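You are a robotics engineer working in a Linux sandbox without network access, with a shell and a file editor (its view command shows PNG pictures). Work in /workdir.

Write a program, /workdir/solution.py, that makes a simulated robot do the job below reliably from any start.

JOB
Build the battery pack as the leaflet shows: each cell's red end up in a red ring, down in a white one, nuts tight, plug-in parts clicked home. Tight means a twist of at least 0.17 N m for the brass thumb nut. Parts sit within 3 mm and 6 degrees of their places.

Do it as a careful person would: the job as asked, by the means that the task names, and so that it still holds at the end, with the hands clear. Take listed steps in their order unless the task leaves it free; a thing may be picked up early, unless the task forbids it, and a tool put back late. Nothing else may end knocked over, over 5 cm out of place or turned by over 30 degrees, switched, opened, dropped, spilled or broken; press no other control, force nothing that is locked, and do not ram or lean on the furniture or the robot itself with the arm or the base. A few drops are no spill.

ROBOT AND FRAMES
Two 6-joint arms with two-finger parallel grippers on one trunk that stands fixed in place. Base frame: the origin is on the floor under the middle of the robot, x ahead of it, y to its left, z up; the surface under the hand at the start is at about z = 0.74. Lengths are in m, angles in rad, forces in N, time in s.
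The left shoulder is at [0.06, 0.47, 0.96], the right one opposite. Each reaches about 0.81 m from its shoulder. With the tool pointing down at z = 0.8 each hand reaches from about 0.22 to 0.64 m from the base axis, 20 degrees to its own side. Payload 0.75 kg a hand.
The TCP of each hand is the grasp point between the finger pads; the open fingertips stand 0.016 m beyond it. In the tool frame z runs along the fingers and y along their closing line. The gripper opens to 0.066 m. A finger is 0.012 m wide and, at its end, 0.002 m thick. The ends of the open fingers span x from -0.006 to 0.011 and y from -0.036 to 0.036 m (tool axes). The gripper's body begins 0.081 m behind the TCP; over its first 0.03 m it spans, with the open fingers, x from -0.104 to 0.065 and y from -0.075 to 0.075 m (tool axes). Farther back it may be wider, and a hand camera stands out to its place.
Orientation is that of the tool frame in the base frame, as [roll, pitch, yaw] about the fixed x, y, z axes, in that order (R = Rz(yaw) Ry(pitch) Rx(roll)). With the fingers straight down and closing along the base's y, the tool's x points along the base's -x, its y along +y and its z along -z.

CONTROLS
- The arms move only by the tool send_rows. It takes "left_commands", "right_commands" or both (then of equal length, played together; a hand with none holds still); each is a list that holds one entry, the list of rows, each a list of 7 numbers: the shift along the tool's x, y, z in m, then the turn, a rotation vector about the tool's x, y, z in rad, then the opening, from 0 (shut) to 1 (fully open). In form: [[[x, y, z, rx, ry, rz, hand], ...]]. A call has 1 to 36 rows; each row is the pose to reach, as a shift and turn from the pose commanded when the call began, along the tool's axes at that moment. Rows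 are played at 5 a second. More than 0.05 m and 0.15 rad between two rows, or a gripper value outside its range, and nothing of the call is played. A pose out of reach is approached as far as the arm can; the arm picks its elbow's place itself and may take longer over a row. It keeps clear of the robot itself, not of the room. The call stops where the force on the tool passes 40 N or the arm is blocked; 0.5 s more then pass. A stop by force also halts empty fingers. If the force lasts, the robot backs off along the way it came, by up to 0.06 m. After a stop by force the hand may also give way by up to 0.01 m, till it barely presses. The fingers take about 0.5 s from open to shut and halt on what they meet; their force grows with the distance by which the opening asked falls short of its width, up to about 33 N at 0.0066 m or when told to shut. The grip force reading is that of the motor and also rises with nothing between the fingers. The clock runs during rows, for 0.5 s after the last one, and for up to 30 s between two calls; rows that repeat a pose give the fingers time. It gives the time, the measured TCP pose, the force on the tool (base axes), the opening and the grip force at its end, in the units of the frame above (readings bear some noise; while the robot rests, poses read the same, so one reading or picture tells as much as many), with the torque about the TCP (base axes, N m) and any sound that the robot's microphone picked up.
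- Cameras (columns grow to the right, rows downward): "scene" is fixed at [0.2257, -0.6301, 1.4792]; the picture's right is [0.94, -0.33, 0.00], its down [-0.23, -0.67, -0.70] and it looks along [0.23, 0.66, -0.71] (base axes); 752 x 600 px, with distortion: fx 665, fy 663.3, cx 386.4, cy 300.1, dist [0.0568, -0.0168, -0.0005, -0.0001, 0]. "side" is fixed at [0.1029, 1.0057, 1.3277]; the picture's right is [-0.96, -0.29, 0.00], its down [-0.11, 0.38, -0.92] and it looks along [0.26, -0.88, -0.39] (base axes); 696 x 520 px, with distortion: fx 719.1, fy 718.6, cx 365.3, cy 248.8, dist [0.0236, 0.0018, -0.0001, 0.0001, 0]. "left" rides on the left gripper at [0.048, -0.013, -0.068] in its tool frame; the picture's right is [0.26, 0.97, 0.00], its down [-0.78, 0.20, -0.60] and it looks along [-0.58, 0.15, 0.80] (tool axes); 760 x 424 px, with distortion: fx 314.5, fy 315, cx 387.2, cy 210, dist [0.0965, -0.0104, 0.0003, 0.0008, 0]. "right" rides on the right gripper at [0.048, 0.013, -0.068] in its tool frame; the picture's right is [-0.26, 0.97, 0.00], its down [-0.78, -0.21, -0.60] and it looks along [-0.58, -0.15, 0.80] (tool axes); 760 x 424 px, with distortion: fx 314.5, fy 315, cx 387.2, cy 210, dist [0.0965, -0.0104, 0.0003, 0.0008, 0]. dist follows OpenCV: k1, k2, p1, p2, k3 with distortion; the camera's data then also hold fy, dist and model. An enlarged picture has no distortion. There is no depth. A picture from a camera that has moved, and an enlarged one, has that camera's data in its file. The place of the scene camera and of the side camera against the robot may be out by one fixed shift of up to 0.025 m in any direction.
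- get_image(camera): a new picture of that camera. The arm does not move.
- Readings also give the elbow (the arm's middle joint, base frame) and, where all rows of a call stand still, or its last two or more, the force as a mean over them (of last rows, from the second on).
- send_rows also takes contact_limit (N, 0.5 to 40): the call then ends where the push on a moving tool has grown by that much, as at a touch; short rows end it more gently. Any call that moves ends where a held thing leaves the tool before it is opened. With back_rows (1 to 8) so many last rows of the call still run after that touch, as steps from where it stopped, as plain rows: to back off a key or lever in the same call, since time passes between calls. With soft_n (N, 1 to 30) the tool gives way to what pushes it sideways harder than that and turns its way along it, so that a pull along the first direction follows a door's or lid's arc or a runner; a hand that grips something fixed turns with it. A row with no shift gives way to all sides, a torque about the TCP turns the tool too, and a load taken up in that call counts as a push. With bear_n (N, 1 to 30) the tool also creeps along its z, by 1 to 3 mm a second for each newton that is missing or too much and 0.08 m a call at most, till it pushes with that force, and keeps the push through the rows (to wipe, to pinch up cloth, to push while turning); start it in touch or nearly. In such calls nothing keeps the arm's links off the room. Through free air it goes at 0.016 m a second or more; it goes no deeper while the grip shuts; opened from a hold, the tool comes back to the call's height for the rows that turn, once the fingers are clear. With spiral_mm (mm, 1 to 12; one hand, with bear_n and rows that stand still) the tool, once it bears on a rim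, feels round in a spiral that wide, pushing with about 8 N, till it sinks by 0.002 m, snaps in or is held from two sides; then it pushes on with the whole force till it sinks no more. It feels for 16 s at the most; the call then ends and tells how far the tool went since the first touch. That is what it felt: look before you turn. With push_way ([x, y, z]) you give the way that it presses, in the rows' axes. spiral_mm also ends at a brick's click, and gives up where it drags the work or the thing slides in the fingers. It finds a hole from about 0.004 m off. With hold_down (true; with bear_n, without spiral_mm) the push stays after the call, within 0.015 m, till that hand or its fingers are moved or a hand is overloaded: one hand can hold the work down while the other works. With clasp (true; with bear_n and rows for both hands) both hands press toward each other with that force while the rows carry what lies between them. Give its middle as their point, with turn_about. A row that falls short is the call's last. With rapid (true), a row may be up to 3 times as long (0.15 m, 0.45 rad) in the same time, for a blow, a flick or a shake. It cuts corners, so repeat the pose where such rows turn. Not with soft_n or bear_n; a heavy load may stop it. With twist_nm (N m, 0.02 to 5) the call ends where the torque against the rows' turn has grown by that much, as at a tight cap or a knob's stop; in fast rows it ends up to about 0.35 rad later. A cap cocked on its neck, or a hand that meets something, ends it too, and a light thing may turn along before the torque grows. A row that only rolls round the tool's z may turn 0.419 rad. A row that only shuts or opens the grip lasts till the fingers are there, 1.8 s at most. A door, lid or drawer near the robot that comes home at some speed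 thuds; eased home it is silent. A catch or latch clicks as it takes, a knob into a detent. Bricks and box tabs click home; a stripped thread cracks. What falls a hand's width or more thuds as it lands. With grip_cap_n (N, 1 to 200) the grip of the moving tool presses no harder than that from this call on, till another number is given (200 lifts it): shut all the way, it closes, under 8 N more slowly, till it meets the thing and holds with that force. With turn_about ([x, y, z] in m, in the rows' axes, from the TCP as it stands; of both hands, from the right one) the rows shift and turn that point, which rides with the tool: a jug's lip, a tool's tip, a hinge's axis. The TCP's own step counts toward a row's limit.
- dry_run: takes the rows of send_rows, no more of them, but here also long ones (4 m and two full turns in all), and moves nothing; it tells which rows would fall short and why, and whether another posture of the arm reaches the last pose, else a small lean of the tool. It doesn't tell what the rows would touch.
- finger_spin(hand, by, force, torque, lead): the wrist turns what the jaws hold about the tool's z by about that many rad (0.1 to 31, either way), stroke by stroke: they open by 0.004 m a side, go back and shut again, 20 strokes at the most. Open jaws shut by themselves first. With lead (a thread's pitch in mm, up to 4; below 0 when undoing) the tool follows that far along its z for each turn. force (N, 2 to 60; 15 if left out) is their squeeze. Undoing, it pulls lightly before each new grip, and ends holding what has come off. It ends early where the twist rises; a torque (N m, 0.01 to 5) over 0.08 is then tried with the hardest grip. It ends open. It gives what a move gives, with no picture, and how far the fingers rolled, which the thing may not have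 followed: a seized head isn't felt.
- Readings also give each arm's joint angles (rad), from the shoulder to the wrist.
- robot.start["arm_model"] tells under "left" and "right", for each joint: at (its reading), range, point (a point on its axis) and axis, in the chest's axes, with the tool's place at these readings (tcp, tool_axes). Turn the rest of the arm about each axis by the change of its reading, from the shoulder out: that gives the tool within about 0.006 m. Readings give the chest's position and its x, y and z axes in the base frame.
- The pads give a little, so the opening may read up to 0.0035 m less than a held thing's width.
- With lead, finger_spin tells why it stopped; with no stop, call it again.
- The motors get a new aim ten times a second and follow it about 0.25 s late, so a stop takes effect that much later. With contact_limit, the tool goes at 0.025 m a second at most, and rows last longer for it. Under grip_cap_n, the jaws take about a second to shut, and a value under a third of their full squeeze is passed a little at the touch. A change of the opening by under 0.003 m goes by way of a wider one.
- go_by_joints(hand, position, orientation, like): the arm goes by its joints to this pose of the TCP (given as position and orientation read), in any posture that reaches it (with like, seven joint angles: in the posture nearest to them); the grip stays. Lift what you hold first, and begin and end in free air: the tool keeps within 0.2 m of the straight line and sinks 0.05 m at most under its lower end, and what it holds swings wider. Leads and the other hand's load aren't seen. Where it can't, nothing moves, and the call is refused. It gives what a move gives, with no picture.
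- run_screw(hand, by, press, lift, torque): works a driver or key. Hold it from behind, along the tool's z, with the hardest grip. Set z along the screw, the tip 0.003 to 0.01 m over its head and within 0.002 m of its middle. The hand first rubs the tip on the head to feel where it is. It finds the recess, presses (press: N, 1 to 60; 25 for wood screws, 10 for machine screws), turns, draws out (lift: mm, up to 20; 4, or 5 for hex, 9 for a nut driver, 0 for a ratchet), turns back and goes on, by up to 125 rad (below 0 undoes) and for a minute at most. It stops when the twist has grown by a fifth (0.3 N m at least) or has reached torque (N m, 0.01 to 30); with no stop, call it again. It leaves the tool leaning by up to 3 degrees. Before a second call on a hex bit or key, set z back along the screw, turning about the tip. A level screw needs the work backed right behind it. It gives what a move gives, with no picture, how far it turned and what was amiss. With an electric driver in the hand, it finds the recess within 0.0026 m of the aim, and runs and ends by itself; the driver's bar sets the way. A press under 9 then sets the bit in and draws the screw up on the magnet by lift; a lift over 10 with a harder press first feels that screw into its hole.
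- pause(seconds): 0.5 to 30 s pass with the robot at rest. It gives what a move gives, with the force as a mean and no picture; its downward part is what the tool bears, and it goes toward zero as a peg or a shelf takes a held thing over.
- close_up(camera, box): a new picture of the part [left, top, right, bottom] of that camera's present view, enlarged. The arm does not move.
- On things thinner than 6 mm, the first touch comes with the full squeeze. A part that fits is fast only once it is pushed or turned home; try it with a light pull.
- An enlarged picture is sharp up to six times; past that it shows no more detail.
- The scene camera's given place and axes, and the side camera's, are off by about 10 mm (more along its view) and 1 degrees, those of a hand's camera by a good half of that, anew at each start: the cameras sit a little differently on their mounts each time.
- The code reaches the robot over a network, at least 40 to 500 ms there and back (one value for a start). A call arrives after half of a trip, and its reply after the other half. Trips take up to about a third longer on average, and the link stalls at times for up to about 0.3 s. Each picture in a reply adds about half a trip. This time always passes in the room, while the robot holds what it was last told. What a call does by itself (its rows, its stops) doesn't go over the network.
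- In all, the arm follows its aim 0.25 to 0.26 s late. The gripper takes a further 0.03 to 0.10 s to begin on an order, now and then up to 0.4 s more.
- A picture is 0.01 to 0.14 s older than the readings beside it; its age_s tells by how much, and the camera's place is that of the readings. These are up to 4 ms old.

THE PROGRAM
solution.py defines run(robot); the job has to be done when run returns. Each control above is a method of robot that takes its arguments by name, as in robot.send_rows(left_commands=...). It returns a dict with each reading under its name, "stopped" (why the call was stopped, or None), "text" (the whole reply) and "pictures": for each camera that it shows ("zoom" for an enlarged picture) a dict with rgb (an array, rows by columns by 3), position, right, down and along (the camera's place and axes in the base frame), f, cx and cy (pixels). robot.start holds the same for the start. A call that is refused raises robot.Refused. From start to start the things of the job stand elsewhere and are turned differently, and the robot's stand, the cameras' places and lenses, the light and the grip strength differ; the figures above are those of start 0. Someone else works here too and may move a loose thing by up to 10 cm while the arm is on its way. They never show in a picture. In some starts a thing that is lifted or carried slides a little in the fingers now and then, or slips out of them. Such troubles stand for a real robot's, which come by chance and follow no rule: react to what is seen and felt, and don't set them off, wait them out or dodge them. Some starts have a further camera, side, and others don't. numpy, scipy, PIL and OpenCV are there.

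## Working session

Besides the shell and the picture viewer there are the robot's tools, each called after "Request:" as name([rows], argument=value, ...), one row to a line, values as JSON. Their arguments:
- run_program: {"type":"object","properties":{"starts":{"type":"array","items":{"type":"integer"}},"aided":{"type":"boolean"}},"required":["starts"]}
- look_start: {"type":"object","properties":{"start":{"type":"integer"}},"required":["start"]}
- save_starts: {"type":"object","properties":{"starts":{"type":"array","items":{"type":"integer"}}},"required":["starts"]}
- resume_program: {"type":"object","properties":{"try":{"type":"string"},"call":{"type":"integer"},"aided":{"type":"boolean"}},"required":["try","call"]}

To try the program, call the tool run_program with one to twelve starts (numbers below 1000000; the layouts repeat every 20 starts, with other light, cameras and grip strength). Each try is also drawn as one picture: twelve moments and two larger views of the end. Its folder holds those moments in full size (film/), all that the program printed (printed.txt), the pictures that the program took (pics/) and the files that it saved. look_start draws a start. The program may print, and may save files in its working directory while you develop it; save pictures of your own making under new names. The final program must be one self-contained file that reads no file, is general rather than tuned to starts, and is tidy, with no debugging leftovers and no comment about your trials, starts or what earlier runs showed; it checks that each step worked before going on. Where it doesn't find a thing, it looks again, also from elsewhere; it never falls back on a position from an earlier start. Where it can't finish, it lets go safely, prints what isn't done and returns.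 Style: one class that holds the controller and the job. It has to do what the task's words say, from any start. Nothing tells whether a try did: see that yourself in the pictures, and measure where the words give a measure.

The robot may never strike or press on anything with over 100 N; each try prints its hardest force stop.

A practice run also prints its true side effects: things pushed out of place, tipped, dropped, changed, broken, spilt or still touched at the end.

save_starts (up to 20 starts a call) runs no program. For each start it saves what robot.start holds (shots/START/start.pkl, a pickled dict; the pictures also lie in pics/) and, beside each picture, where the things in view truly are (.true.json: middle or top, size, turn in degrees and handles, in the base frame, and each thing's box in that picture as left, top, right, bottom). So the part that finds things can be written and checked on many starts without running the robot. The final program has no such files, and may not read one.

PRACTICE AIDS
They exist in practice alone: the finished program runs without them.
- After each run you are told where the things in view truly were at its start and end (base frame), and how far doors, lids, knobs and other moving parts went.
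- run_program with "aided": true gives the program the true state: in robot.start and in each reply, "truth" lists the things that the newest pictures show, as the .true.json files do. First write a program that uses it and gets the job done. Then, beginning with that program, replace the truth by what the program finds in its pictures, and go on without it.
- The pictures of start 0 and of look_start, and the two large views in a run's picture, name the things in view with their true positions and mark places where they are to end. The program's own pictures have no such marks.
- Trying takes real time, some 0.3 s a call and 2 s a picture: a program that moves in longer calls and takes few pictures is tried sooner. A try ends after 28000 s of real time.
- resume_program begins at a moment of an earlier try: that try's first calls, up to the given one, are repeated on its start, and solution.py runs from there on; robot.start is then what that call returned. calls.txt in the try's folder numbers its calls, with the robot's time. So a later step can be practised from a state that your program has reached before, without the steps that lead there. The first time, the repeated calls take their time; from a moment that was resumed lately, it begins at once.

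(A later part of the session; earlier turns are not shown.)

```bash
cd /workdir; cat src/p6*
```

```text
# ---------------------------------------------------------------------------- the job

TABLE = 0.74
COUNTS = {"cell": 8, "grid": 1, "plate": 2, "cover": 1, "nut": 2, "board": 1, "fuse": 1, "probe": 1}

ATTEMPTS = 5
APPROACH, RELEASE = 5 * MM, 2.5 * MM
STROKE, PITCH, NUT_DOWN = 90 * DEG, 1 * MM, 1.1 * MM
# The twist (N m) that ends each stroke on a nut that is nearly down; a weak grip slips before the higher ones.
TWISTS, PROOFS = [0.26] * 7 + [0.22] * 2, [0.2] * 2 + [0.175] * 6
RELAY_SPOTS = [(0.385, 0), (0.385, 0.06), (0.385, -0.06), (0.345, 0.03), (0.345, -0.03), (0.42, 0.1), (0.42, -0.14)]
RETRIES = [(0, 0), (0, 0), (0.8, 0), (-0.8, 0), (0, 0.8), (0, -0.8)]
SLIM, FASTENED = ("fuse", "probe"), ("nut", "board", "fuse", "probe")
LOOKOUT = {"grid": -60 * MM, "cover": -85 * MM}
# For each joint (rad): how far the command has to lead it against gravity and against friction, the step
# below which friction is left alone, and how freely it is used to take out a small miss.
SAG = 1e-3 * np.array([0, -16, -8, 0, 0, 0])
FRICTION = 1e-3 * np.array([1.5, 12, 8, 4, 3, 3])
SLIGHT = 1e-3 * np.array([0.8, 2.5, 5, 4, 4, 5])
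NIMBLE = 1e-3 * np.array([20, 3, 5, 10, 15, 30])


class PackBuilder:
    """Drives the two arms by what their cameras show and builds the pack."""

    def __init__(self, robot):
        self.robot, start = robot, robot.start
        chest = frame(start["chest position"], squared(start["chest axes"]))
        self.left, self.right = self.arms = [
            Record(side=side, chain=make_chain(start["arm_model"][side], chest), errors=np.zeros(18),
                   eye=None, lens=None, mat=COLOURS["mat"], held=None, grip=None, set_down=None,
                   opening=SPAN, adrift=True)
            for side in ("left", "right")]
        self.take_readings(start)
        for arm in self.arms:
            arm.camera = inverse(arm.tool) @ make_view(start["pictures"][arm.side]).pose
        self.level, self.holder, self.last_seen = TABLE, None, None
        self.parts, self.stands, self.seats, self.clicks = [], [], [], 0

    # ------------------------------------------------------------------------ readings and rows

    def call(self, control, **arguments):
        reply = getattr(self.robot, control)(**arguments)
        self.take_readings(reply)
        self.clicks += any(line.startswith("heard") and ("snap" in line or "click" in line) for line in reply["text"].splitlines())
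        return reply

    def check_loads(self):
        for arm in self.arms:
            if arm.held and arm.width < arm.held_width - 3 * MM:
                part, arm.held = arm.held, None
                self.forget(part, "slipped from the fingers")

    def forget(self, part, why):
        """Drop a part from what is known, so that it is looked for again."""
        self.parts = [other for other in self.parts if other is not part]
        self.last_seen = part.pose[:3, 3]
        raise RuntimeError(f"the {part.kind} {why}")

    def take_readings(self, reply):
        for arm in self.arms:
            if arm.side + "_position" in reply:
                axes = Rotation.from_euler("xyz", reply[arm.side + "_orientation"]).as_matrix()
                arm.width, arm.joints = reply[arm.side + "_gripper_width"], list(reply[arm.side + "_joint angles"])
                self.update_pose(arm, frame(reply[arm.side + "_position"], axes))

    def update_pose(self, arm, tool):
        arm.tool, arm.angles = tool, joint_angles(arm.chain, tool)
        arm.pose = hand_pose(arm.chain, arm.errors, arm.angles)
        if arm.held:
            arm.held.pose = arm.pose @ arm.grip

    def other(self, arm):
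        return self.left if arm is self.right else self.right

    def angles_for(self, arm, pose):
        return hand_angles(arm.chain, arm.errors, pose)

    def ease_at(self, arm, *poses):
        return min(ease(arm.chain, self.angles_for(arm, pose)) for pose in poses)

    def send(self, arm, aims, **options):
        """Play tool poses as rows."""
        for first in range(0, len(aims), 36):
            changes = [inverse(arm.sent) @ aim for aim in aims[first:first + 36]]
            rows = [np.r_[change[:3, 3], turn_vector(change), arm.opening / SPAN].tolist() for change in changes]
            reply = self.call("send_rows", **{arm.side + "_commands": [rows]}, **options)
            arm.sent = aims[first:first + 36][-1]
            if reply["stopped"]:
                arm.sent, arm.adrift = self.led(arm, arm.angles), True
                break
        self.check_loads()
        return reply

    def take_aim(self, arm):
        """Make the commanded pose known, at the start or after the robot has steered by itself. Needs free air."""
        arm.sag, arm.ways, arm.adrift = SAG.copy(), np.zeros(6), False
        arm.sent = forward(arm.chain, arm.angles + arm.sag)
        self.call("go_by_joints", hand=arm.side, position=arm.sent[:3, 3].tolist(), like=arm.joints,
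                  orientation=Rotation.from_matrix(arm.sent[:3, :3]).as_euler("xyz").tolist())

    def led(self, arm, angles):
        """The pose to command so that the soft joints come to these angles."""
        return forward(arm.chain, angles + arm.sag + arm.ways * FRICTION)

    def drive(self, arm, path, free=True, **options):
        """Take the arm through these angles; what a move in free air falls short by is added to the next."""
        aims, last = [], arm.angles
        for angles in path:
            moves = np.abs(angles - last) > SLIGHT
            arm.ways, last = np.where(moves, np.sign(angles - last), arm.ways), np.where(moves, angles, last)
            aims.append(self.led(arm, angles))
        reply = self.send(arm, aims + aims[-1:], **options)
        if free and not reply["stopped"]:
            arm.sag = (arm.sag + path[-1] - arm.angles).clip(SAG - 0.04, SAG + 0.04)
        return reply

    def line(self, start, end, stride):
        """Poses along the straight way between two poses."""
        step = offset(start, end)
        number = int(max(length(step[:3]) / stride, length(step[3:]) / min(0.11, 8 * stride))) + 1
        return [motion(step * k / number, start[:3, 3]) @ start for k in range(1, number + 1)]

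    def sweep(self, arm, start, end, stride):
        """Poses on a straight way, with the hand turning as the joints allow."""
        first, last = self.angles_for(arm, start), self.angles_for(arm, end)
        turning = [hand_pose(arm.chain, arm.errors, angles) for angles in np.linspace(first, last, 9)]
        angle = 8 * max(length(offset(a, b)[3:]) for a, b in zip(turning, turning[1:]))
        number = int(max((length(end[:3, 3] - start[:3, 3]) + 0.1 * angle) / stride, 3.3 * 0.1 * angle / stride)) + 1
        return [frame(position, hand_pose(arm.chain, arm.errors, angles)[:3, :3]) for position, angles in
                zip(np.linspace(start[:3, 3], end[:3, 3], number + 1), np.linspace(first, last, number + 1))][1:]

    def glide(self, arm, goal, stride=6 * MM, **options):
        path = [self.angles_for(arm, pose) for pose in self.line(arm.pose, goal, stride)]
        return self.drive(arm, path, **options)

    def correction(self, arm, goal, points, back):
        """The small change of the nimble joints that takes out the points' miss across the way back."""
        def misses(pose):
            miss = np.cross(place(goal, points) - place(pose, points), back)
            return np.r_[miss.ravel() / len(points) ** 0.5, offset(pose, goal)[3:] * 0.03]

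        now = misses(arm.pose)
        rates = np.array([now - misses(hand_pose(arm.chain, arm.errors, arm.angles + nudge)) for nudge in np.diag(NIMBLE)])
        return NIMBLE * np.linalg.solve(rates @ rates.T + (0.2 * MM) ** 2 * np.eye(6), rates @ now)

    def close_in(self, arm, goal, least, points=np.zeros((1, 3)), back=EZ, most=25 * MM, patience=2):
        """Come up to the goal in ever shorter steps that steer the points onto their line; gives the gap that stays.

        The big joints never turn back on this way, so their friction does not throw the hand about."""
        def gap_left():
            return (place(arm.pose, points) - place(goal, points)).mean(0) @ back

        stalls, sag, clicks = 0, arm.sag, self.clicks
        while stalls < patience and gap_left() > 1 * MM and self.clicks == clicks:
            gap = gap_left()
            step = min(max(0.55 * gap, least), max(gap, 2 * MM), most)
            here, there = frame(gap * back) @ goal, frame((gap - step) * back) @ goal
            if step > 9 * MM:
                self.glide(arm, there)
            else:
                change = self.angles_for(arm, there) - self.angles_for(arm, here) + 0.8 * self.correction(arm, goal, points, back)
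                self.drive(arm, [arm.angles + share * change for share in (0.5, 1)])
            stalls, sag = (stalls + 1, sag) if gap - gap_left() < 0.35 * step else (0, arm.sag)
            self.note("  step", arm.side, step / MM, -steps(goal @ inverse(arm.pose), place(arm.pose, points).mean(0)) / U6, self.reply[arm.side + "_force"])
        arm.sag = sag
        return gap_left()

    def set_opening(self, arm, width):
        arm.opening = float(np.clip(width, 0, SPAN))
        self.send(arm, [arm.sent] * 2)

    def rest(self, arm, width=None, **options):
        """Stay put with no joint pulling either way, and set the opening."""
        arm.ways = np.zeros(6)
        arm.opening = arm.opening if width is None else float(np.clip(width, 0, SPAN))
        return self.send(arm, [self.led(arm, arm.angles)] * (1 if width is None else 5), **options)

    # ------------------------------------------------------------------------ getting about

    def bodies(self, *but):
        known = [self.holder] * (self.holder is not None) + self.stands + self.parts
        return [body for body in known if not any(body is skipped for skipped in but)]

    def room(self, pose, points, *but):
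        """How far points that go with a hand at this pose keep from the mat and from all on it."""
        points = place(pose, points)
        return min(points[:, 2].min() - self.level, clearance(points, self.bodies(*but)), 0.05)

    def outline(self, arm):
        """Points all over a hand and what it holds, in the hand's frame."""
        points = hand_points(max(arm.width, arm.opening))
        return np.r_[points, place(arm.grip, arm.held.model.corners)] if arm.held else points

    def travel(self, arm, goal, alone=True):
        """Take the hand and what it holds to a pose in free air, over whatever is in the way."""
        if arm.adrift:
            self.take_aim(arm)
        points, carried = self.outline(arm), [each.held for each in self.arms]
        top = max(arm.pose[2, 3], goal[2, 3])
        routes = [(arm.pose, goal)] + [tuple(raised(end, top + rise - end[2, 3]) for end in (arm.pose, goal))
                                       for rise in np.arange(0, 0.2, 0.02)]
        for start, end in routes:
            crossing = [start] + self.sweep(arm, start, end, 12 * MM)
            if all(self.room(pose, points, *carried) > 14 * MM for pose in crossing):
                break
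        else:
            raise RuntimeError("there is no free way for the hand")
        other = self.other(arm)
        gap = min(length(place(pose, -0.11 * EZ) - place(other.pose, -0.11 * EZ)) for pose in crossing)
        if alone and gap < 0.29:
            self.park(other)
        poses = self.line(arm.pose, start, 20 * MM) if start[2, 3] > arm.pose[2, 3] else []
        poses += self.sweep(arm, start, end, 35 * MM) + (self.line(end, goal, 20 * MM) if end[2, 3] > goal[2, 3] else [])
        reply = self.drive(arm, [self.angles_for(arm, pose) for pose in poses])
        if reply["stopped"] or length(offset(arm.pose, goal)[:3]) > 25 * MM:
            raise RuntimeError(f"the {arm.side} hand was held up ({reply['stopped']})")

    def park(self, arm):
        shoulder = arm.chain.shoulder
        goal = pointing([shoulder[0] + 0.3, 0.72 * shoulder[1], self.level + 0.2], 0, 0)
        if arm.held:
            goal[:3, :3] = arm.pose[:3, :3]
        if length(goal[:3, 3] - arm.pose[:3, 3]) > 20 * MM:
            self.travel(arm, goal, alone=False)

    def outward(self, arm, point):
        return bearing(point - arm.chain.shoulder)

    def vantage(self, arm, point, yaw, tilt, distance, ahead=18 * DEG, aside=0):
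        """The hand's pose from which its camera sees the point clear of the fingers."""
        pose = pointing(0, yaw, tilt)
        sight = unit(np.array([-np.tan(ahead), np.tan(aside), 1]))
        pose[:3, 3] = point - pose[:3, :3] @ (arm.eye[:3, 3] + distance * sight)
        return pose

    def face(self, arm, point, yaws, distance, least_tilt=0, alone=True):
        """Bring the camera to look at the point, from one of the yaws and as steeply as the arm can."""
        for tilt in np.arange(least_tilt, 50 * DEG, 5 * DEG):
            for yaw in yaws:
                goal = self.vantage(arm, point, yaw, tilt, distance)
                if self.ease_at(arm, goal) > 0.2 and self.room(goal, hand_points(arm.opening)) > 15 * MM:
                    self.travel(arm, goal, alone)
                    return True
        return False

    # ------------------------------------------------------------------------ looking

    def look(self, arm, points=None, margin=10 * MM):
        """A picture from the hand's camera, enlarged to the points if there are any."""
        if points is not None:
            local = place(inverse(arm.pose @ arm.eye), points)
            flat = (local[:, :2] / np.maximum(local[:, 2:], 0.02)).clip(-1.2, 1.2)
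            pixels = arm.lens.centre + arm.lens.focal * flat * (1 + arm.lens.bulge * length(flat)[:, None] ** 2)
            scale = arm.lens.focal / local[:, 2].mean()
            half = np.maximum(np.ptp(pixels, axis=0) / 2 + scale * margin, arm.lens.size * scale * MM / 12)
            middle = (pixels.min(0) + pixels.max(0)) / 2
            box = np.r_[(middle - half).clip(0, arm.lens.size * 0.8), (middle + half).clip(arm.lens.size * 0.2, arm.lens.size)]
            picture = self.call("close_up", camera=arm.side, box=box.astype(int).tolist())["pictures"]["zoom"]
        else:
            picture = self.call("get_image", camera=arm.side)["pictures"][arm.side]
        view = make_view(picture)
        self.update_pose(arm, view.pose @ inverse(arm.camera))
        view.pose = arm.pose @ arm.eye
        for each in self.arms:
            if (place(inverse(view.pose), place(each.pose, on_finger(KNUCKLE, 1, 0)))[:, 2] > 0.02).all() or each is arm:
                hide_fingers(view, each.pose, each.width)
        return view

    def fit(self, view, bodies, spread, doubt=None, pivot=None):
        """Fit the bodies to the view and, where it bears that out, move them there."""
        pivot = bodies[0].pose[:3, 3] if pivot is None else pivot
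        result = align(view, bodies, self.bodies(*bodies), pivot, spread)
        if doubt and result.share < 0.8:
            farther = align(view, bodies, self.bodies(*bodies), pivot, spread, doubt)
            result = farther if farther.share > result.share + 0.08 else result
        result.good = result.share > 0.45 and result.count > 12
        self.note("fit", view.name, bodies[0].kind, result.share, round(result.count), steps(result.change, pivot) / U6, np.sqrt(np.diag(result.spread)) / U6)
        for body in bodies if result.good else ():
            body.pose = result.change @ body.pose
        return result

    def find_camera(self, arm):
        """Learn from the fingers in a picture how the camera sits on the hand."""
        for attempt in range(4):
            picture = self.call("get_image", camera=arm.side)["pictures"][arm.side]
            view = make_view(picture)
            view.pose = inverse(TIPS) @ arm.camera
            hand, share = fit_fingers(view, arm.width)
            if share > 0.6:
                arm.eye = inverse(hand) @ view.pose
                arm.lens = Record(focal=view.focal, centre=view.centre, bulge=picture["dist"][0],
                                  size=np.array(view.usable.shape[::-1]))
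                return
            self.travel(arm, pointing([0.3 + 0.03 * attempt, 0.4 * arm.chain.shoulder[1], self.level + 0.2], 0, 0))
        raise RuntimeError(f"the {arm.side} camera does not show the fingers")

    def spots(self, near=None):
        """Places on the table to look at, row by row or outwards from a point."""
        spots = [np.array([x, y, self.level]) for x in (0.38, 0.5, 0.29) for y in (0.2, 0.1, 0, -0.13, -0.27, -0.38, 0.3)]
        return spots if near is None else sorted(spots, key=lambda spot: length(spot + 0.06 * EX - near))

    def find_holder(self):
        arm = self.right
        for spot in self.spots(np.array([0.55, -0.02, self.level])):
            if not self.face(arm, spot, [0, self.outward(arm, spot)], 0.33):
                continue
            view = self.look(arm)
            guess = Record(kind="holder", model=holder_model(["white"] * 8), pose=holder_guess(view, self.level))
            if guess.pose is None or not self.fit(view, [guess], leeway(12, 4), (12 * MM, 4 * DEG * EZ)).good:
                continue
            self.holder = read_holder(view, guess.pose)
            if self.holder:
                self.holder.pose = upright(self.holder.pose[:3, 3], bearing(self.holder.pose[:3, 0]))
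                return
        raise RuntimeError("the holder was not found")

    def calibrate(self, arm, number):
        """Learn the arm's errors from views of the holder in widely different postures."""
        centre, sights = place(self.holder.pose, 25 * MM * EZ), []
        goals = [self.vantage(arm, centre, self.outward(arm, centre) + yaw * DEG, tilt * DEG, distance, aside=aside * DEG)
                 for yaw in range(-75, 76, 15) for tilt in (-10, 0, 10, 20, 30, 40)
                 for distance in (0.23, 0.28, 0.33) for aside in (-25, 0, 25)]
        goals = [goal for goal in goals if self.ease_at(arm, goal) > 0.2 and 0.14 < goal[2, 3] - self.level < 0.25
                 and goal[0, 3] < centre[0] + 0.02 and goal[1, 3] * np.sign(arm.chain.shoulder[1]) > -0.06]
        postures = np.array([self.angles_for(arm, goal) for goal in goals]) * (3, 2, 2, 1, 1, 0.6)
        order = [length(postures - postures.mean(0)).argmin()]
        while len(order) < min(number + 4, len(goals)):
            order.append(length(postures[:, None] - postures[order]).min(1).argmax())
        for index in order[:1] + sorted(order[1:number], key=lambda k: postures[k, 5]) + order[number:]:
            self.travel(arm, goals[index])
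            doubt = (35 * MM, 9 * DEG * EZ) if not sights else (15 * MM, 4 * DEG * EZ)
            view, seen = self.look(arm, corners(self.holder), doubt[0]), Record(**vars(self.holder))
            result = align(view, [seen], [], centre, leeway(20, 5), doubt)
            self.note("cal", arm.side, round(result.share, 2), steps(result.change, centre) / np.r_[[MM] * 3, [DEG] * 3])
            if result.share > 0.5:
                seen.pose = result.change @ seen.pose
                lever = np.eye(6)
                lever[:3, 3:] = np.cross(arm.pose[:3, 3] - centre, np.eye(3))
                sights.append(Record(angles=arm.angles, hand=inverse(seen.pose) @ arm.pose, weight=np.linalg.inv(
                    np.linalg.cholesky(lever @ result.spread @ lever.T + leeway(0.2, 0.08)))))
                self.solve_errors(arm, sights)
                centre = place(self.holder.pose, 25 * MM * EZ)
                colours = colours_at(view, place(seen.pose, np.insert(rim(oblong(190, 115), 5 * MM)[0], 2, 0, axis=1)))
                arm.mat = np.median(colours, axis=0) if len(sights) == 1 else arm.mat
            if len(sights) == number:
                return
        if len(sights) < 4:
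            raise RuntimeError(f"the {arm.side} camera does not show the holder well enough")

    def solve_errors(self, arm, sights):
        """Fit the arm's errors to the sights; the right arm's also settle where the holder stands."""
        sizes = np.r_[ERROR_SIZES, np.array([0.05, 0.05, 0.05, 0, 0, 0.2]) * (arm is self.right)]
        holder = self.holder.pose

        def misses(scaled):
            values = scaled * sizes
            moved = motion(values[18:], holder[:3, 3]) @ holder
            return np.concatenate([sight.weight @ offset(hand_pose(arm.chain, values[:18], sight.angles), moved @ sight.hand)
                                   for sight in sights] + [scaled])

        result = least_squares(misses, np.r_[arm.errors / ERROR_SIZES, np.zeros(6)], loss="soft_l1", f_scale=3, max_nfev=8)
        self.note("rms", np.sqrt((result.fun[:-24] ** 2).mean()).round(2))
        values = result.x * sizes
        arm.errors, self.holder.pose = values[:18], motion(values[18:], holder[:3, 3]) @ holder
        self.level = self.holder.pose[2, 3]
        self.update_pose(arm, arm.tool)

    def missing(self, kind):
        return COUNTS[kind] - sum(part.kind == kind for part in self.parts)

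    def survey(self, arm):
        """Take note of the parts in the hand's view that are not known yet."""
        view = self.look(arm)
        for kind in COUNTS:
            for pose in sightings(view, kind, self.level, arm.mat) if self.missing(kind) else ():
                if clearance(pose[None, :3, 3], [self.holder] + self.parts) < 6 * MM:
                    continue
                trials = [Record(kind=kind, model=MODELS[kind], pose=pose @ upright(0, yaw), seat=None)
                          for yaw in ((0, np.pi) if kind in ("cover", "board") else (0,))]
                results = [self.fit(view, [trial], leeway((4, 4, 1), (0.5, 0.5, 8)), (6 * MM, 5 * DEG * EZ)) for trial in trials]
                result, part = max(zip(results, trials), key=lambda pair: pair[0].share)
                self.note("seen", kind, part.pose[:3, 3] / MM, round(bearing(part.pose[:3, 1]) / DEG), [round(r.share, 2) for r in results])
                if result.good and self.missing(kind):
                    self.parts.append(part)
                    if kind in STANDS:
                        self.stands.append(Record(model=STANDS[kind], pose=part.pose))

    def search_parts(self, kinds, near=None):
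        """Look over the table until no part of these kinds is missing; tells whether that came about."""
        for swing in (0, 1):
            for spot in self.spots(near):
                if not any(self.missing(kind) for kind in kinds):
                    return True
                arm = self.left if spot[1] > 0 else self.right
                if not arm.held and self.face(arm, spot, [swing * self.outward(arm, spot)], 0.33 - 0.05 * swing):
                    self.survey(arm)
        return not any(self.missing(kind) for kind in kinds)

    def prepare(self):
        for arm in self.arms:
            self.find_camera(arm)
        self.find_holder()
        self.calibrate(self.right, 8)
        self.calibrate(self.left, 6)
        self.search_parts(COUNTS)
```

```bash
cd /workdir; cat src/p7*
```

```text
    # ------------------------------------------------------------------------ choosing grips

    def merit(self, arm, pose, width, bodies, rise=45 * MM):
        """How well a hand fits at this pose and above it: over 0 where it can be, 1 where it has room to spare."""
        freedom = (self.ease_at(arm, pose, raised(pose, rise)) - 0.1) / 0.3
        if freedom < 0:
            return freedom
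        points = place(pose, hand_points(width))
        return min(freedom, min(points[:, 2].min() - self.level, clearance(points, bodies)) / (2 * MM), 1)

    def best_goal(self, arm, part, grip, width, targets, turning=False):
        """The merit and the pose of the hand that best sets a part, so gripped, on one of the targets.

        With turning, the hand must be able to give the part a clockwise stroke from there."""
        bodies, goals = self.bodies(part), [target @ inverse(grip) for target in targets]
        merits = [self.merit(arm, goal, width + 2 * RELEASE, bodies) - 0.05 * abs(self.angles_for(arm, goal)[5])
                  for goal in goals]
        if turning:
            merits = np.min([np.roll(merits, k) for k in range(round(STROKE / (ALL_ROUND.step * DEG)) + 1)], axis=0)
        return max(merits), goals[np.argmax(merits)]

    def best_hold(self, part, targets, turning=False):
        """The arm and the grip that best take a part from where it is to one of the targets."""
        best, bodies = Record(merit=-np.inf), self.bodies(part)
        for tilt in np.arange(0, 49, 3) * DEG:
            for arm in self.arms if 1 - 0.6 * tilt > best.merit else ():
                options = []
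                for width, middle, yaw in HOLDS[part.kind]:
                    hand = pointing(middle, yaw, tilt) @ frame(PAD * EZ)
                    grip = inverse(hand) @ (LYING if part.kind == "cell" else np.eye(4))
                    hand = part.pose @ inverse(grip)
                    cost = 0.6 * tilt + 0.2 * (width != HOLDS[part.kind][0][0]) + 0.05 * abs(self.angles_for(arm, hand)[5])
                    merit = self.merit(arm, hand, min(width + 2 * APPROACH, SPAN), bodies)
                    if merit > 0:
                        options.append(Record(merit=merit - cost, cost=cost, arm=arm, grip=grip, width=width, tilt=tilt, yaw=yaw, middle=middle))
                for option in sorted(options, key=lambda option: -option.merit)[:len(HOLDS[part.kind]) // len(targets) + 3]:
                    if option.merit > best.merit:
                        merit = self.best_goal(arm, part, option.grip, option.width, targets, turning)[0]
                        option.merit = min(option.merit, merit - option.cost)
                        best = option if merit > 0 and option.merit > best.merit else best
        return best

    def hold_for(self, part, seat):
        """How to pick a part up for a seat. A cell goes into the left hand, its lower end ahead, to be passed on."""
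        if part.kind != "cell":
            return self.best_hold(part, self.targets(seat), part.kind == "nut")
        hand = pointing(part.pose[:3, 3] - PAD * EZ, bearing(-seat.local[2, 2] * part.pose[:3, 2]), 0)
        width = HOLDS["cell"][0][0]
        merit = self.merit(self.left, hand, width + 2 * APPROACH, self.bodies(part))
        return Record(merit=merit if merit > 0 else -np.inf, arm=self.left, grip=inverse(hand) @ part.pose, width=width)

    # ------------------------------------------------------------------------ picking up

    def locate(self, arm, part):
        """Fit a loose part in an enlarged picture."""
        view = self.look(arm, corners(part))
        if not self.fit(view, [part], leeway((4, 4, 1.5), (0.7, 0.7, 8)), (7 * MM, 5 * DEG * EZ)).good:
            self.forget(part, "is not where it was")
        return view

    def squeeze(self, arm, part, width, grip):
        """Shut the fingers on the part; the pads square it up but for what lies in their plane."""
        self.rest(arm, 0)
        self.note("gripped", part.kind, arm.width / MM)
        if not width - 4 * MM < arm.width < width + 2.5 * MM:
            raise RuntimeError(f"the fingers missed the {part.kind}")
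        miss = steps(inverse(arm.pose) @ part.pose @ inverse(grip), -PAD * EZ) * (1, 0, 1, 0, 1, 0)
        arm.held, arm.held_width, arm.grip = part, arm.width, motion(miss, -PAD * EZ) @ grip

    def pick(self, part, hold, set_down=None):
        arm = hold.arm
        arm.set_down = set_down
        self.note("hold", part.kind, arm.side, hold.merit, hold.width / MM, getattr(hold, "tilt", 0) / DEG, getattr(hold, "yaw", 0) / DEG, getattr(hold, "middle", 0) / MM)
        arm.opening = min(hold.width + 2 * APPROACH, SPAN)
        self.travel(arm, raised(part.pose @ inverse(hold.grip), 40 * MM))
        self.locate(arm, part)
        if self.close_in(arm, part.pose @ inverse(hold.grip), 6 * MM) > 4 * MM:
            raise RuntimeError(f"the fingers did not get round the {part.kind}")
        self.squeeze(arm, part, hold.width, hold.grip)
        self.glide(arm, raised(arm.pose, 40 * MM))

    def let_go(self, arm, room):
        arm.held = None
        self.rest(arm, arm.held_width + 1.5 * MM + 2 * room)

    def check_grip(self, arm, view, shifts=(2, 1, 2), turns=(1.5, 5, 1.5)):
        """Measure in the view how the held part sits in the fingers, where it may have slid and swung."""
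        part, axes, pads = arm.held, arm.pose[:3, :3], place(arm.pose, -PAD * EZ)
        for scale in (1, 3):
            spread = leeway(np.multiply(shifts, (scale, 1, scale)), np.multiply(turns, (1, scale, 1)), axes)
            if self.fit(view, [part], spread, (scale * 5 * MM, scale * 6 * DEG * axes[:, 1]), pads).good:
                arm.grip = inverse(arm.pose) @ part.pose
                self.note("grip", arm.grip[:3, 3] / MM, arm.grip[:3, 2] / DEG)
                return
        raise RuntimeError(f"the {part.kind} is not seen in the fingers")

    def put_down(self, arm):
        """Lay the held part on the mat, in one of the poses that it was picked up for."""
        part = arm.held
        goal = self.best_goal(arm, part, arm.grip, arm.held_width, arm.set_down)[1]
        target = goal @ arm.grip
        self.travel(arm, raised(goal, 35 * MM))
        self.check_grip(arm, self.look(arm, corners(part)))
        self.close_in(arm, raised(target @ inverse(arm.grip), -2 * MM), 4 * MM)
        self.let_go(arm, APPROACH)
        self.glide(arm, raised(arm.pose, 45 * MM))

    def relay(self, part, seat):
        """Move a part to a free place between the arms, from which it can be taken to its seat."""
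        home = part.pose
        height = self.level + MM * (REST[part.kind] if part.kind not in STANDS else 0)
        for x, y in RELAY_SPOTS:
            targets = []
            for yaw in np.arange(0, 360, 360 if len(FITTINGS[part.kind].turns) > 2 and part.kind != "cell" else 45) * DEG:
                part.pose = upright((x, y, height), yaw) @ (LYING if part.kind == "cell" else np.eye(4))
                if clearance(corners(part), self.bodies(part)) > 15 * MM:
                    targets.append((self.hold_for(part, seat).merit, part.pose))
            best = max([merit for merit, _ in targets], default=-np.inf)
            targets = [pose for merit, pose in targets if merit > best - 0.3]
            part.pose = home
            if targets and len(FITTINGS[part.kind].turns) > 2 and part.kind != "cell":
                targets = [targets[0] @ upright(0, yaw) for yaw in FITTINGS[part.kind].turns]
            hold = self.best_hold(part, targets) if targets else None
            if hold and hold.merit > -np.inf:
                self.pick(part, hold, targets)
                self.put_down(hold.arm)
                return
        raise RuntimeError(f"the {part.kind} is out of reach")

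    def take(self, seat):
        """Pick up a part for the seat."""
        if not self.loose(seat.kind):
            raise RuntimeError(f"a {seat.kind} is missing")
        part = min(self.loose(seat.kind), key=lambda part: length(part.pose[:3, 3] - (*RELAY_SPOTS[0], self.level)))
        if seat.kind == "cell":
            self.read_cell(part)
        hold = self.hold_for(part, seat)
        if hold.merit == -np.inf:
            self.relay(part, seat)
            hold = self.hold_for(part, seat)
        if hold.merit == -np.inf:
            raise RuntimeError(f"there is no way to grip the {part.kind}")
        self.pick(part, hold)

    def fetch(self, seat):
        """Get a part for the seat into a hand that can set it in, going on from what the hands hold."""
        for arm in self.arms:
            if arm.held and arm.set_down:
                self.put_down(arm)
        if not any(arm.held for arm in self.arms):
            self.take(seat)
        if seat.kind == "cell" and self.left.held:
            self.hand_over(seat)
        return self.left if self.left.held else self.right

    # ------------------------------------------------------------------------ cells

    def read_cell(self, cell):
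        """Look at one end of a lying cell and turn its frame so that z runs to the red end."""
        for arm in self.arms:
            ahead = self.outward(arm, cell.pose[:3, 3])
            yaw = min((bearing(way * cell.pose[:3, 2]) for way in (1, -1)), key=lambda yaw: abs(wrapped(yaw - ahead)))
            for tilt in (20, 30):
                if self.face(arm, cell.pose[:3, 3], [yaw, yaw + 0.4, yaw - 0.4], 0.17, tilt * DEG):
                    end = red_end(self.locate(arm, cell), cell)
                    self.note("red end", end * cell.pose[:3, 2])
                    if end:
                        cell.pose = cell.pose @ frame(axes=np.diag([1, end, end]))
                        return
        raise RuntimeError("the cell's red end was not made out")

    def hand_over(self, seat):
        """Pass the cell from the left hand to the right one, which takes it by its upper end."""
        giver, taker, cell, up = self.left, self.right, self.left.held, seat.local[2, 2]
        tilt = max(np.arange(5, 31, 5) * DEG, key=lambda tilt: self.best_goal(
            taker, cell, inverse(frame(axes=seat.local[:3, :3]) @ cell_hold(tilt)), giver.held_width, self.targets(seat))[0] - 0.6 * tilt)
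        self.note("tilt", tilt / DEG)
        self.travel(giver, pointing([0.385, 0, self.level + 0.11], -94 * DEG, 54 * DEG) @ upright(0, np.pi))
        self.rest(giver)

        def hold():
            axis = up * cell.pose[:3, 2]
            across = unit(np.cross(EZ, -axis))
            return frame(cell.pose[:3, 3], np.c_[np.cross(across, axis), across, axis]) @ cell_hold(tilt)

        taker.opening, taker.set_down = 34 * MM, None
        self.travel(taker, hold() @ frame(-45 * MM * EZ), alone=False)
        view = self.look(taker, corners(cell))
        if not any(self.fit(view, [cell], leeway(5, 3 + swing / 2), (10 * MM, swing * DEG * giver.pose[:3, 1])).good
                   for swing in (0, 15)):
            raise RuntimeError("the cell is not seen in the left hand")
        self.note("red end", red_end(view, cell), up)
        giver.grip, goal = inverse(giver.pose) @ cell.pose, hold()
        self.close_in(taker, goal, 9 * MM, back=-goal[:3, 2])
        self.squeeze(taker, cell, HOLDS["cell"][0][0], inverse(goal) @ cell.pose)
        self.let_go(giver, 8 * MM)
        self.glide(giver, giver.pose @ frame(-45 * MM * EZ))

    # ------------------------------------------------------------------------ setting in

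    def list_seats(self):
        """All seats in the leaflet's order, the cells' from the farthest to the nearest."""
        seats = [Record(kind="cell", part=None, height=0, local=frame(MM * np.r_[pocket, 42.8], np.diag([1, up, up])))
                 for pocket, up in zip(POCKETS, np.where(np.array(self.holder.paints) == "red", 1, -1))]
        seats.sort(key=lambda seat: -length(self.targets(seat)[0][:3, 3] - self.right.chain.shoulder))
        return seats + [Record(kind=kind, part=None, height=0, local=frame(MM * np.array(spot))) for kind, spot in SEATS]

    def loose(self, kind):
        return [part for part in self.parts if part.kind == kind and part.seat is None]

    def pack(self, *but):
        return [body for body in self.bodies(*but) if body is self.holder or getattr(body, "seat", None)]

    def base(self, kind):
        """What carries a part of this kind."""
        return next(body for body in self.pack() if body.kind == FITTINGS[kind].base)

    def targets(self, seat):
        """The poses in which a part may sit in the seat."""
        return [self.base(seat.kind).pose @ seat.local @ upright(0, yaw) for yaw in FITTINGS[seat.kind].turns]

    def nearest_target(self, seat, part):
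        target = min(self.targets(seat), key=lambda pose: length(offset(pose, part.pose)[3:]))
        is_round = len(FITTINGS[part.kind].turns) > 2
        return target @ upright(0, is_round * turn_vector(inverse(target) @ part.pose)[2])

    def sight_seat(self, view, seat, part, needed=True):
        """Follow the pack to where the view shows it on the mat; gives the part's seated pose as seen."""
        pack, base, pivot = self.pack(part), self.base(part.kind), self.targets(seat)[0][:3, 3]
        whole = align(view, pack, self.bodies(*pack), pivot, leeway(1.5, 0.3), (4 * MM, 0 * EZ))
        self.note("pack", view.name, whole.share, round(whole.count), steps(whole.change, pivot) / U6, np.sqrt(np.diag(whole.spread)) / U6)
        if whole.share < 0.4 or whole.count < 25:
            if needed:
                raise RuntimeError("the pack is not where it was")
            return self.nearest_target(seat, part)
        slide = motion(steps(whole.change, pivot) * (1, 1, 0, 0, 0, 1), pivot)
        for body in pack:
            body.pose = slide @ body.pose
        change = whole.change @ inverse(slide)
        own = align(view, shifted([base], change), self.bodies(base), pivot, leeway((0.5, 0.5, 0.3), (0.1, 0.1, 0.3)))
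        self.note("base", view.name, own.share, round(own.count), steps(own.change, pivot) / U6, np.sqrt(np.diag(own.spread)) / U6)
        if own.share > 0.4 and own.count > 15:
            change = own.change @ change
        return change @ self.nearest_target(seat, part)

    def look_at_seat(self, arm, seat, part):
        target = self.nearest_target(seat, part)
        around = target[:3, 3] + 28 * MM * np.array([EX, -EX, EY, -EY]) - (part.kind == "cell") * 11 * MM * EZ
        return self.look(arm, np.r_[corners(part), place(target, part.model.corners), around], 5 * MM)

    def side_view(self, arm, seat):
        """The other hand's view of the held part along the fingers' closing line, posed in the seat's frame."""
        other, point = self.other(arm), (self.targets(seat)[0][:3, 3] + arm.pose[:3, 3]) / 2
        ahead = self.outward(other, point)
        swing = wrapped(2 * (bearing(arm.pose[:3, 1]) - ahead)) / 2
        other.opening = SPAN
        if not self.face(other, point, [ahead + share * swing for share in (0.65, 0.3, 0)], 0.3, 30 * DEG, alone=False):
            raise RuntimeError(f"the {other.side} camera cannot get to see the {seat.kind}")
        view = self.look_at_seat(other, seat, arm.held)
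        view.pose = inverse(self.sight_seat(view, seat, arm.held)) @ view.pose
        return view

    def line_up(self, arm, seat, needed=True):
        """Look at the held part and the pack; gives the hand's pose that seats the part.

        A slim part is all but hidden from the camera of the hand that holds it, so the other one looks too."""
        side = self.side_view(arm, seat) if seat.kind in SLIM else None
        view = self.look_at_seat(arm, seat, arm.held)
        if side:
            seated = self.sight_seat(view, seat, arm.held, needed)
            side.pose = seated @ side.pose
            self.check_grip(arm, side, (2, 0.1, 2), (0.1, 1.5, 0.1))
        else:
            self.check_grip(arm, view)
            seated = self.sight_seat(view, seat, arm.held, needed)
        return seated @ inverse(arm.grip)

    def insert(self, arm, seat):
        """Set the held part into its seat; where it catches, draw back and try a little aside."""
        part, fitting = arm.held, FITTINGS[seat.kind]
        height = 80 * MM if seat.kind == "cell" else fitting.entry + 25 * MM
        bring_home = self.start_nut if seat.kind == "nut" else self.plug_in if fitting.base == "cover" else self.lower
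        for aside in RETRIES:
            goal = self.best_goal(arm, part, arm.grip, arm.held_width, self.targets(seat), seat.kind == "nut")[1]
            self.travel(arm, frame(LOOKOUT.get(seat.kind, 0) * EX) @ raised(goal, height))
            goal = self.line_up(arm, seat, seat.kind != "cell")
            points = place(arm.grip, fitting.points * (1, 1, seat.local[2, 2]))
            if seat.kind in LOOKOUT:
                self.glide(arm, raised(goal, height), 10 * MM)
            else:
                self.close_in(arm, raised(goal, fitting.entry + 12 * MM), 10 * MM, points)
                goal = self.line_up(arm, seat)
            aim = frame(MM * np.r_[aside, 0]) @ goal
            self.close_in(arm, raised(aim, fitting.entry), 2.5 * MM, points)
            self.note("entry")
            if bring_home(arm, seat, aim, points):
                return
            self.glide(arm, raised(arm.pose, goal[2, 3] + fitting.entry + 20 * MM - arm.pose[2, 3]))
        raise RuntimeError(f"the {part.kind} does not go in")

    def lower(self, arm, seat, aim, points):
        """Let a part down that slides into its seat; tells whether it got there."""
        entered = self.close_in(arm, raised(aim, FITTINGS[seat.kind].entry - 4 * MM), 2.5 * MM, points, patience=3) < 1.5 * MM
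        return entered and self.close_in(arm, raised(aim, -2 * MM), 3 * MM, points, most=6 * MM) < 4 * MM

    def inspect(self, arm, seat, part):
        """Find a part on its seat, from where the hand is or else from elsewhere; tells whether it sits right."""
        point = self.targets(seat)[0][:3, 3]
        for swing in (None, 0, 0.6, -0.6):
            if swing is not None and not self.face(arm, point, [self.outward(arm, point) + swing], 0.2):
                continue
            part.pose = raised(self.nearest_target(seat, part), seat.height)
            view = self.look(arm, corners(part), 20 * MM)
            part.pose = seated = raised(self.sight_seat(view, seat, part, False), seat.height)
            wide = swing is not None
            if self.fit(view, [part], leeway(1.5 + 3 * wide, 1.5 + 3 * wide), ((4 + 8 * wide) * MM, 0 * EZ)).good:
                right = length(offset(seated, part.pose)[:3]) < 2.5 * MM
                if right or wide:
                    return right
        self.forget(part, "is not seen in its seat")

    def leave(self, arm, seat):
        """Let go of a seated part and rise; one that only lies there is looked at, and gripped again if it is askew."""
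        part = arm.held
        self.let_go(arm, RELEASE)
        self.glide(arm, raised(arm.pose, 45 * MM))
        if seat.kind in LOOKOUT:
            self.travel(arm, frame(LOOKOUT[seat.kind] * EX + 20 * MM * EZ) @ arm.pose)
        if seat.kind not in FASTENED and not self.inspect(arm, seat, part):
            self.pick(part, Record(arm=arm, grip=arm.grip, width=arm.held_width + 1 * MM, merit=0))
            raise RuntimeError(f"the {part.kind} did not sit right")
        part.pose, part.seat, seat.part = raised(self.nearest_target(seat, part), seat.height), seat, part
```

```bash
cd /workdir; cat src/p8* src/p9*
```

```text
    # ------------------------------------------------------------------------ nuts

    def miss(self, arm, seat, points):
        """How far a picture shows these points of the held part to be from their seated places."""
        goal = self.line_up(arm, seat)
        return (place(arm.pose, points) - place(goal, points)).mean(0)

    def swing(self, arm, hand, nut, angles, **options):
        """Take the hand round the nut's axis: to this pose turned by each of the angles, as the thread leads."""
        poses = [motion(np.r_[PITCH * angle / (2 * np.pi) * EZ, angle * EZ], nut.pose[:3, 3]) @ hand for angle in angles]
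        return self.drive(arm, [self.angles_for(arm, pose) for pose in poses], **options)

    def stroke(self, arm, nut, push=0, **options):
        """Turn the gripped nut clockwise."""
        return self.swing(arm, raised(arm.pose, -push), nut, np.linspace(0, -STROKE, 15)[1:], free=False, **options)

    def start_nut(self, arm, seat, aim, points):
        """Press the nut lightly on its stud and give it a first stroke; tells whether the thread has taken."""
        self.close_in(arm, raised(aim, 3 * MM), 2.5 * MM, points)
        self.stroke(arm, arm.held, 3 * MM)
        miss = self.miss(arm, seat, points)
        self.note("nut started", miss / MM)
        seat.height = miss[2]
        return length(miss[:2]) < 1.5 * MM and miss[2] < 6.5 * MM

    def sight_nut(self, arm, seat):
        """Look at a nut on its stud and measure how high it still stands above the cover."""
        nut = seat.part
        view = self.look_at_seat(arm, seat, nut)
        seated = self.sight_seat(view, seat, nut)
        nut.pose = raised(seated, seat.height)
        if not self.fit(view, [nut], leeway((0.4, 0.4, 1), 0.5)).good:
            raise RuntimeError("the nut is not seen on its stud")
        seat.height = nut.pose[2, 3] - seated[2, 3]

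    def run_down(self, seat, twists):
        """Turn a started nut down stroke by stroke; tells whether the twist ended a stroke with the nut down."""
        nut = seat.part
        hold = self.best_hold(nut, self.targets(seat), turning=True)
        if hold.merit == -np.inf:
            raise RuntimeError("the nut is out of reach")
        arm, opening = hold.arm, hold.width + 7.5 * MM
        start = self.best_goal(arm, nut, hold.grip, hold.width, self.targets(seat), turning=True)[1]
        start = frame(-(start @ hold.grip)[:3, 3]) @ start
        self.note("tighten", arm.side, hold.merit, hold.tilt / DEG, bearing(start[:3, 1]) / DEG - 90)
        arm.opening = opening
        self.travel(arm, upright(nut.pose[:3, 3] + 35 * MM * EZ, -STROKE) @ start)
        self.sight_nut(arm, seat)
        self.close_in(arm, upright(nut.pose[:3, 3], -STROKE) @ start, 6 * MM)
        for _ in range(60):
            self.swing(arm, frame(nut.pose[:3, 3]) @ start, nut, np.linspace(-STROKE, 0, 15)[1:])
            self.sight_nut(arm, seat)
            miss = (inverse(arm.pose) @ frame(nut.pose[:3, 3]) @ start)[:3, 3]
            self.note("REGRIP height", seat.height / MM, "miss", miss / MM, "holder", self.holder.pose[:2, 3] / MM, bearing(self.holder.pose[:3, 0]) / DEG, "sag", arm.sag * 1e3)
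            if length(miss / (2.5, 1.8, 2.5)) > 1 * MM:
                self.swing(arm, frame(nut.pose[:3, 3]) @ start, nut, np.linspace(0, -STROKE, 15)[1:], free=False)
                continue
            self.set_opening(arm, 0)
            if abs(arm.width - hold.width) > 3.5 * MM:
                raise RuntimeError("the fingers missed the nut")
            limit = {"twist_nm": twists.pop(0)} if seat.height < NUT_DOWN else {}
            before = arm.pose
            reply = self.stroke(arm, nut, **limit)
            self.note("STROKE", steps(arm.pose @ inverse(before), nut.pose[:3, 3]) / U6, reply[arm.side + "_force"], list(reply[arm.side + "_ft_torque"]), reply[arm.side + "_grip_force"], limit, reply["stopped"])
            self.set_opening(arm, opening)
            if reply["stopped"] or not twists:
                break
            seat.height = max(seat.height - PITCH * STROKE / (2 * np.pi), 0)
        self.glide(arm, raised(arm.pose, 45 * MM))
        return arm.adrift and seat.height < NUT_DOWN

    def tighten(self, seat):
        """Run the nut down until it resists, then take hold afresh and prove the twist."""
        if not (self.run_down(seat, TWISTS + PROOFS) and self.run_down(seat, list(PROOFS))):
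            self.note("NOT TIGHT")
            print("A nut is down, but its twist could not be proved.")

    # ------------------------------------------------------------------------ plug-in parts

    def plug_in(self, arm, seat, aim, points):
        """Lead a part into its socket and press it; tells whether it clicked home."""
        clicks = self.clicks
        gap = self.close_in(arm, raised(aim, FITTINGS[seat.kind].entry - 4 * MM), 2.5 * MM, points, patience=3)
        self.note("entered", gap / MM)
        if gap < 1.5 * MM and self.clicks == clicks:
            self.close_in(arm, raised(aim, -6 * MM), 2.5 * MM, points, most=5 * MM, patience=7)
            if self.clicks == clicks:
                return abs(self.miss(arm, seat, points)[2]) < 0.7 * MM
        return self.clicks > clicks
    # ------------------------------------------------------------------------ the whole job

    def fill(self, seat):
        self.note("SEAT", seat.kind, seat.local[:3, 3] / MM, seat.local[2, 2])
        if seat.part is None:
            arm = self.fetch(seat)
            self.insert(arm, seat)
            self.leave(arm, seat)
        if seat.kind == "nut":
            self.tighten(seat)

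    def withdraw(self):
        """Back the hands out of whatever they were at; fingers that hold no part are opened first."""
        for arm in sorted(self.arms, key=lambda arm: arm.held is not None):
            if not arm.held:
                self.rest(arm, arm.width + 7 * MM)
            if self.room(arm.pose, self.outline(arm), arm.held) < 15 * MM:
                self.glide(arm, raised(arm.pose, 45 * MM))

    def find_pack(self):
        """Look whether the pack still stands where it did, and follow it if it has been moved."""
        point = place(self.holder.pose, 40 * MM * EZ)
        for swing in (0, 0.7, -0.7):
            for arm in (arm for arm in self.arms if not arm.held):
                if self.face(arm, point, [self.outward(arm, point) + swing], 0.3):
                    view, pack = self.look(arm, corners(self.holder), 40 * MM), self.pack()
                    if self.fit(view, pack, leeway((10, 10, 0.05), (0.01, 0.01, 5)), (30 * MM, 9 * DEG * EZ)).good:
                        return
        raise RuntimeError("the pack is not found")

    def recover(self):
        """Get the hands clear and bring what is known of the table up to date."""
        self.withdraw()
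        self.find_pack()
        self.search_parts(COUNTS, self.last_seen)

    def persist(self, step, *arguments):
        """Carry a step out, and again after each trouble with it."""
        for attempt in range(ATTEMPTS):
            try:
                if attempt and self.seats:
                    self.recover()
                return step(*arguments)
            except (RuntimeError, self.robot.Refused) as trouble:
                self.note("TROUBLE", trouble)
                last = trouble
        raise last

    def clear_hands(self):
        """Put down what is still held, as it is held, and draw the hands back."""
        self.withdraw()
        for arm in self.arms:
            if arm.held:
                part = arm.held
                low = part.pose[2, 3] - corners(part)[:, 2].min()
                poses = [frame((x, y, self.level + low), part.pose[:3, :3]) for x, y in RELAY_SPOTS]
                target = max(poses, key=lambda pose: min(clearance(place(pose, part.model.corners), self.bodies(part)), 0.02))
                self.travel(arm, raised(target @ inverse(arm.grip), 35 * MM))
                self.close_in(arm, raised(target @ inverse(arm.grip), -5 * MM), 4 * MM)
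                self.let_go(arm, APPROACH)
                self.glide(arm, raised(arm.pose, 45 * MM))
            self.park(arm)

    def build(self):
        try:
            self.persist(self.prepare)
            self.seats = self.list_seats()
            self.checkpoint("prepared")
            for seat in self.seats:
                self.persist(self.fill, seat)
                self.checkpoint("seat%d" % [s is seat for s in self.seats].index(True))
            for seat in self.seats:
                if seat.kind in FASTENED:
                    self.note("FINAL", seat.kind, self.inspect(self.right, seat, seat.part))
        except (RuntimeError, self.robot.Refused) as trouble:
            left = [seat.kind for seat in self.seats if seat.part is None]
            print(f"Stopped because {trouble}. Not set in:", ", ".join(left) if self.seats else "all parts")
        self.persist(self.clear_hands)
```

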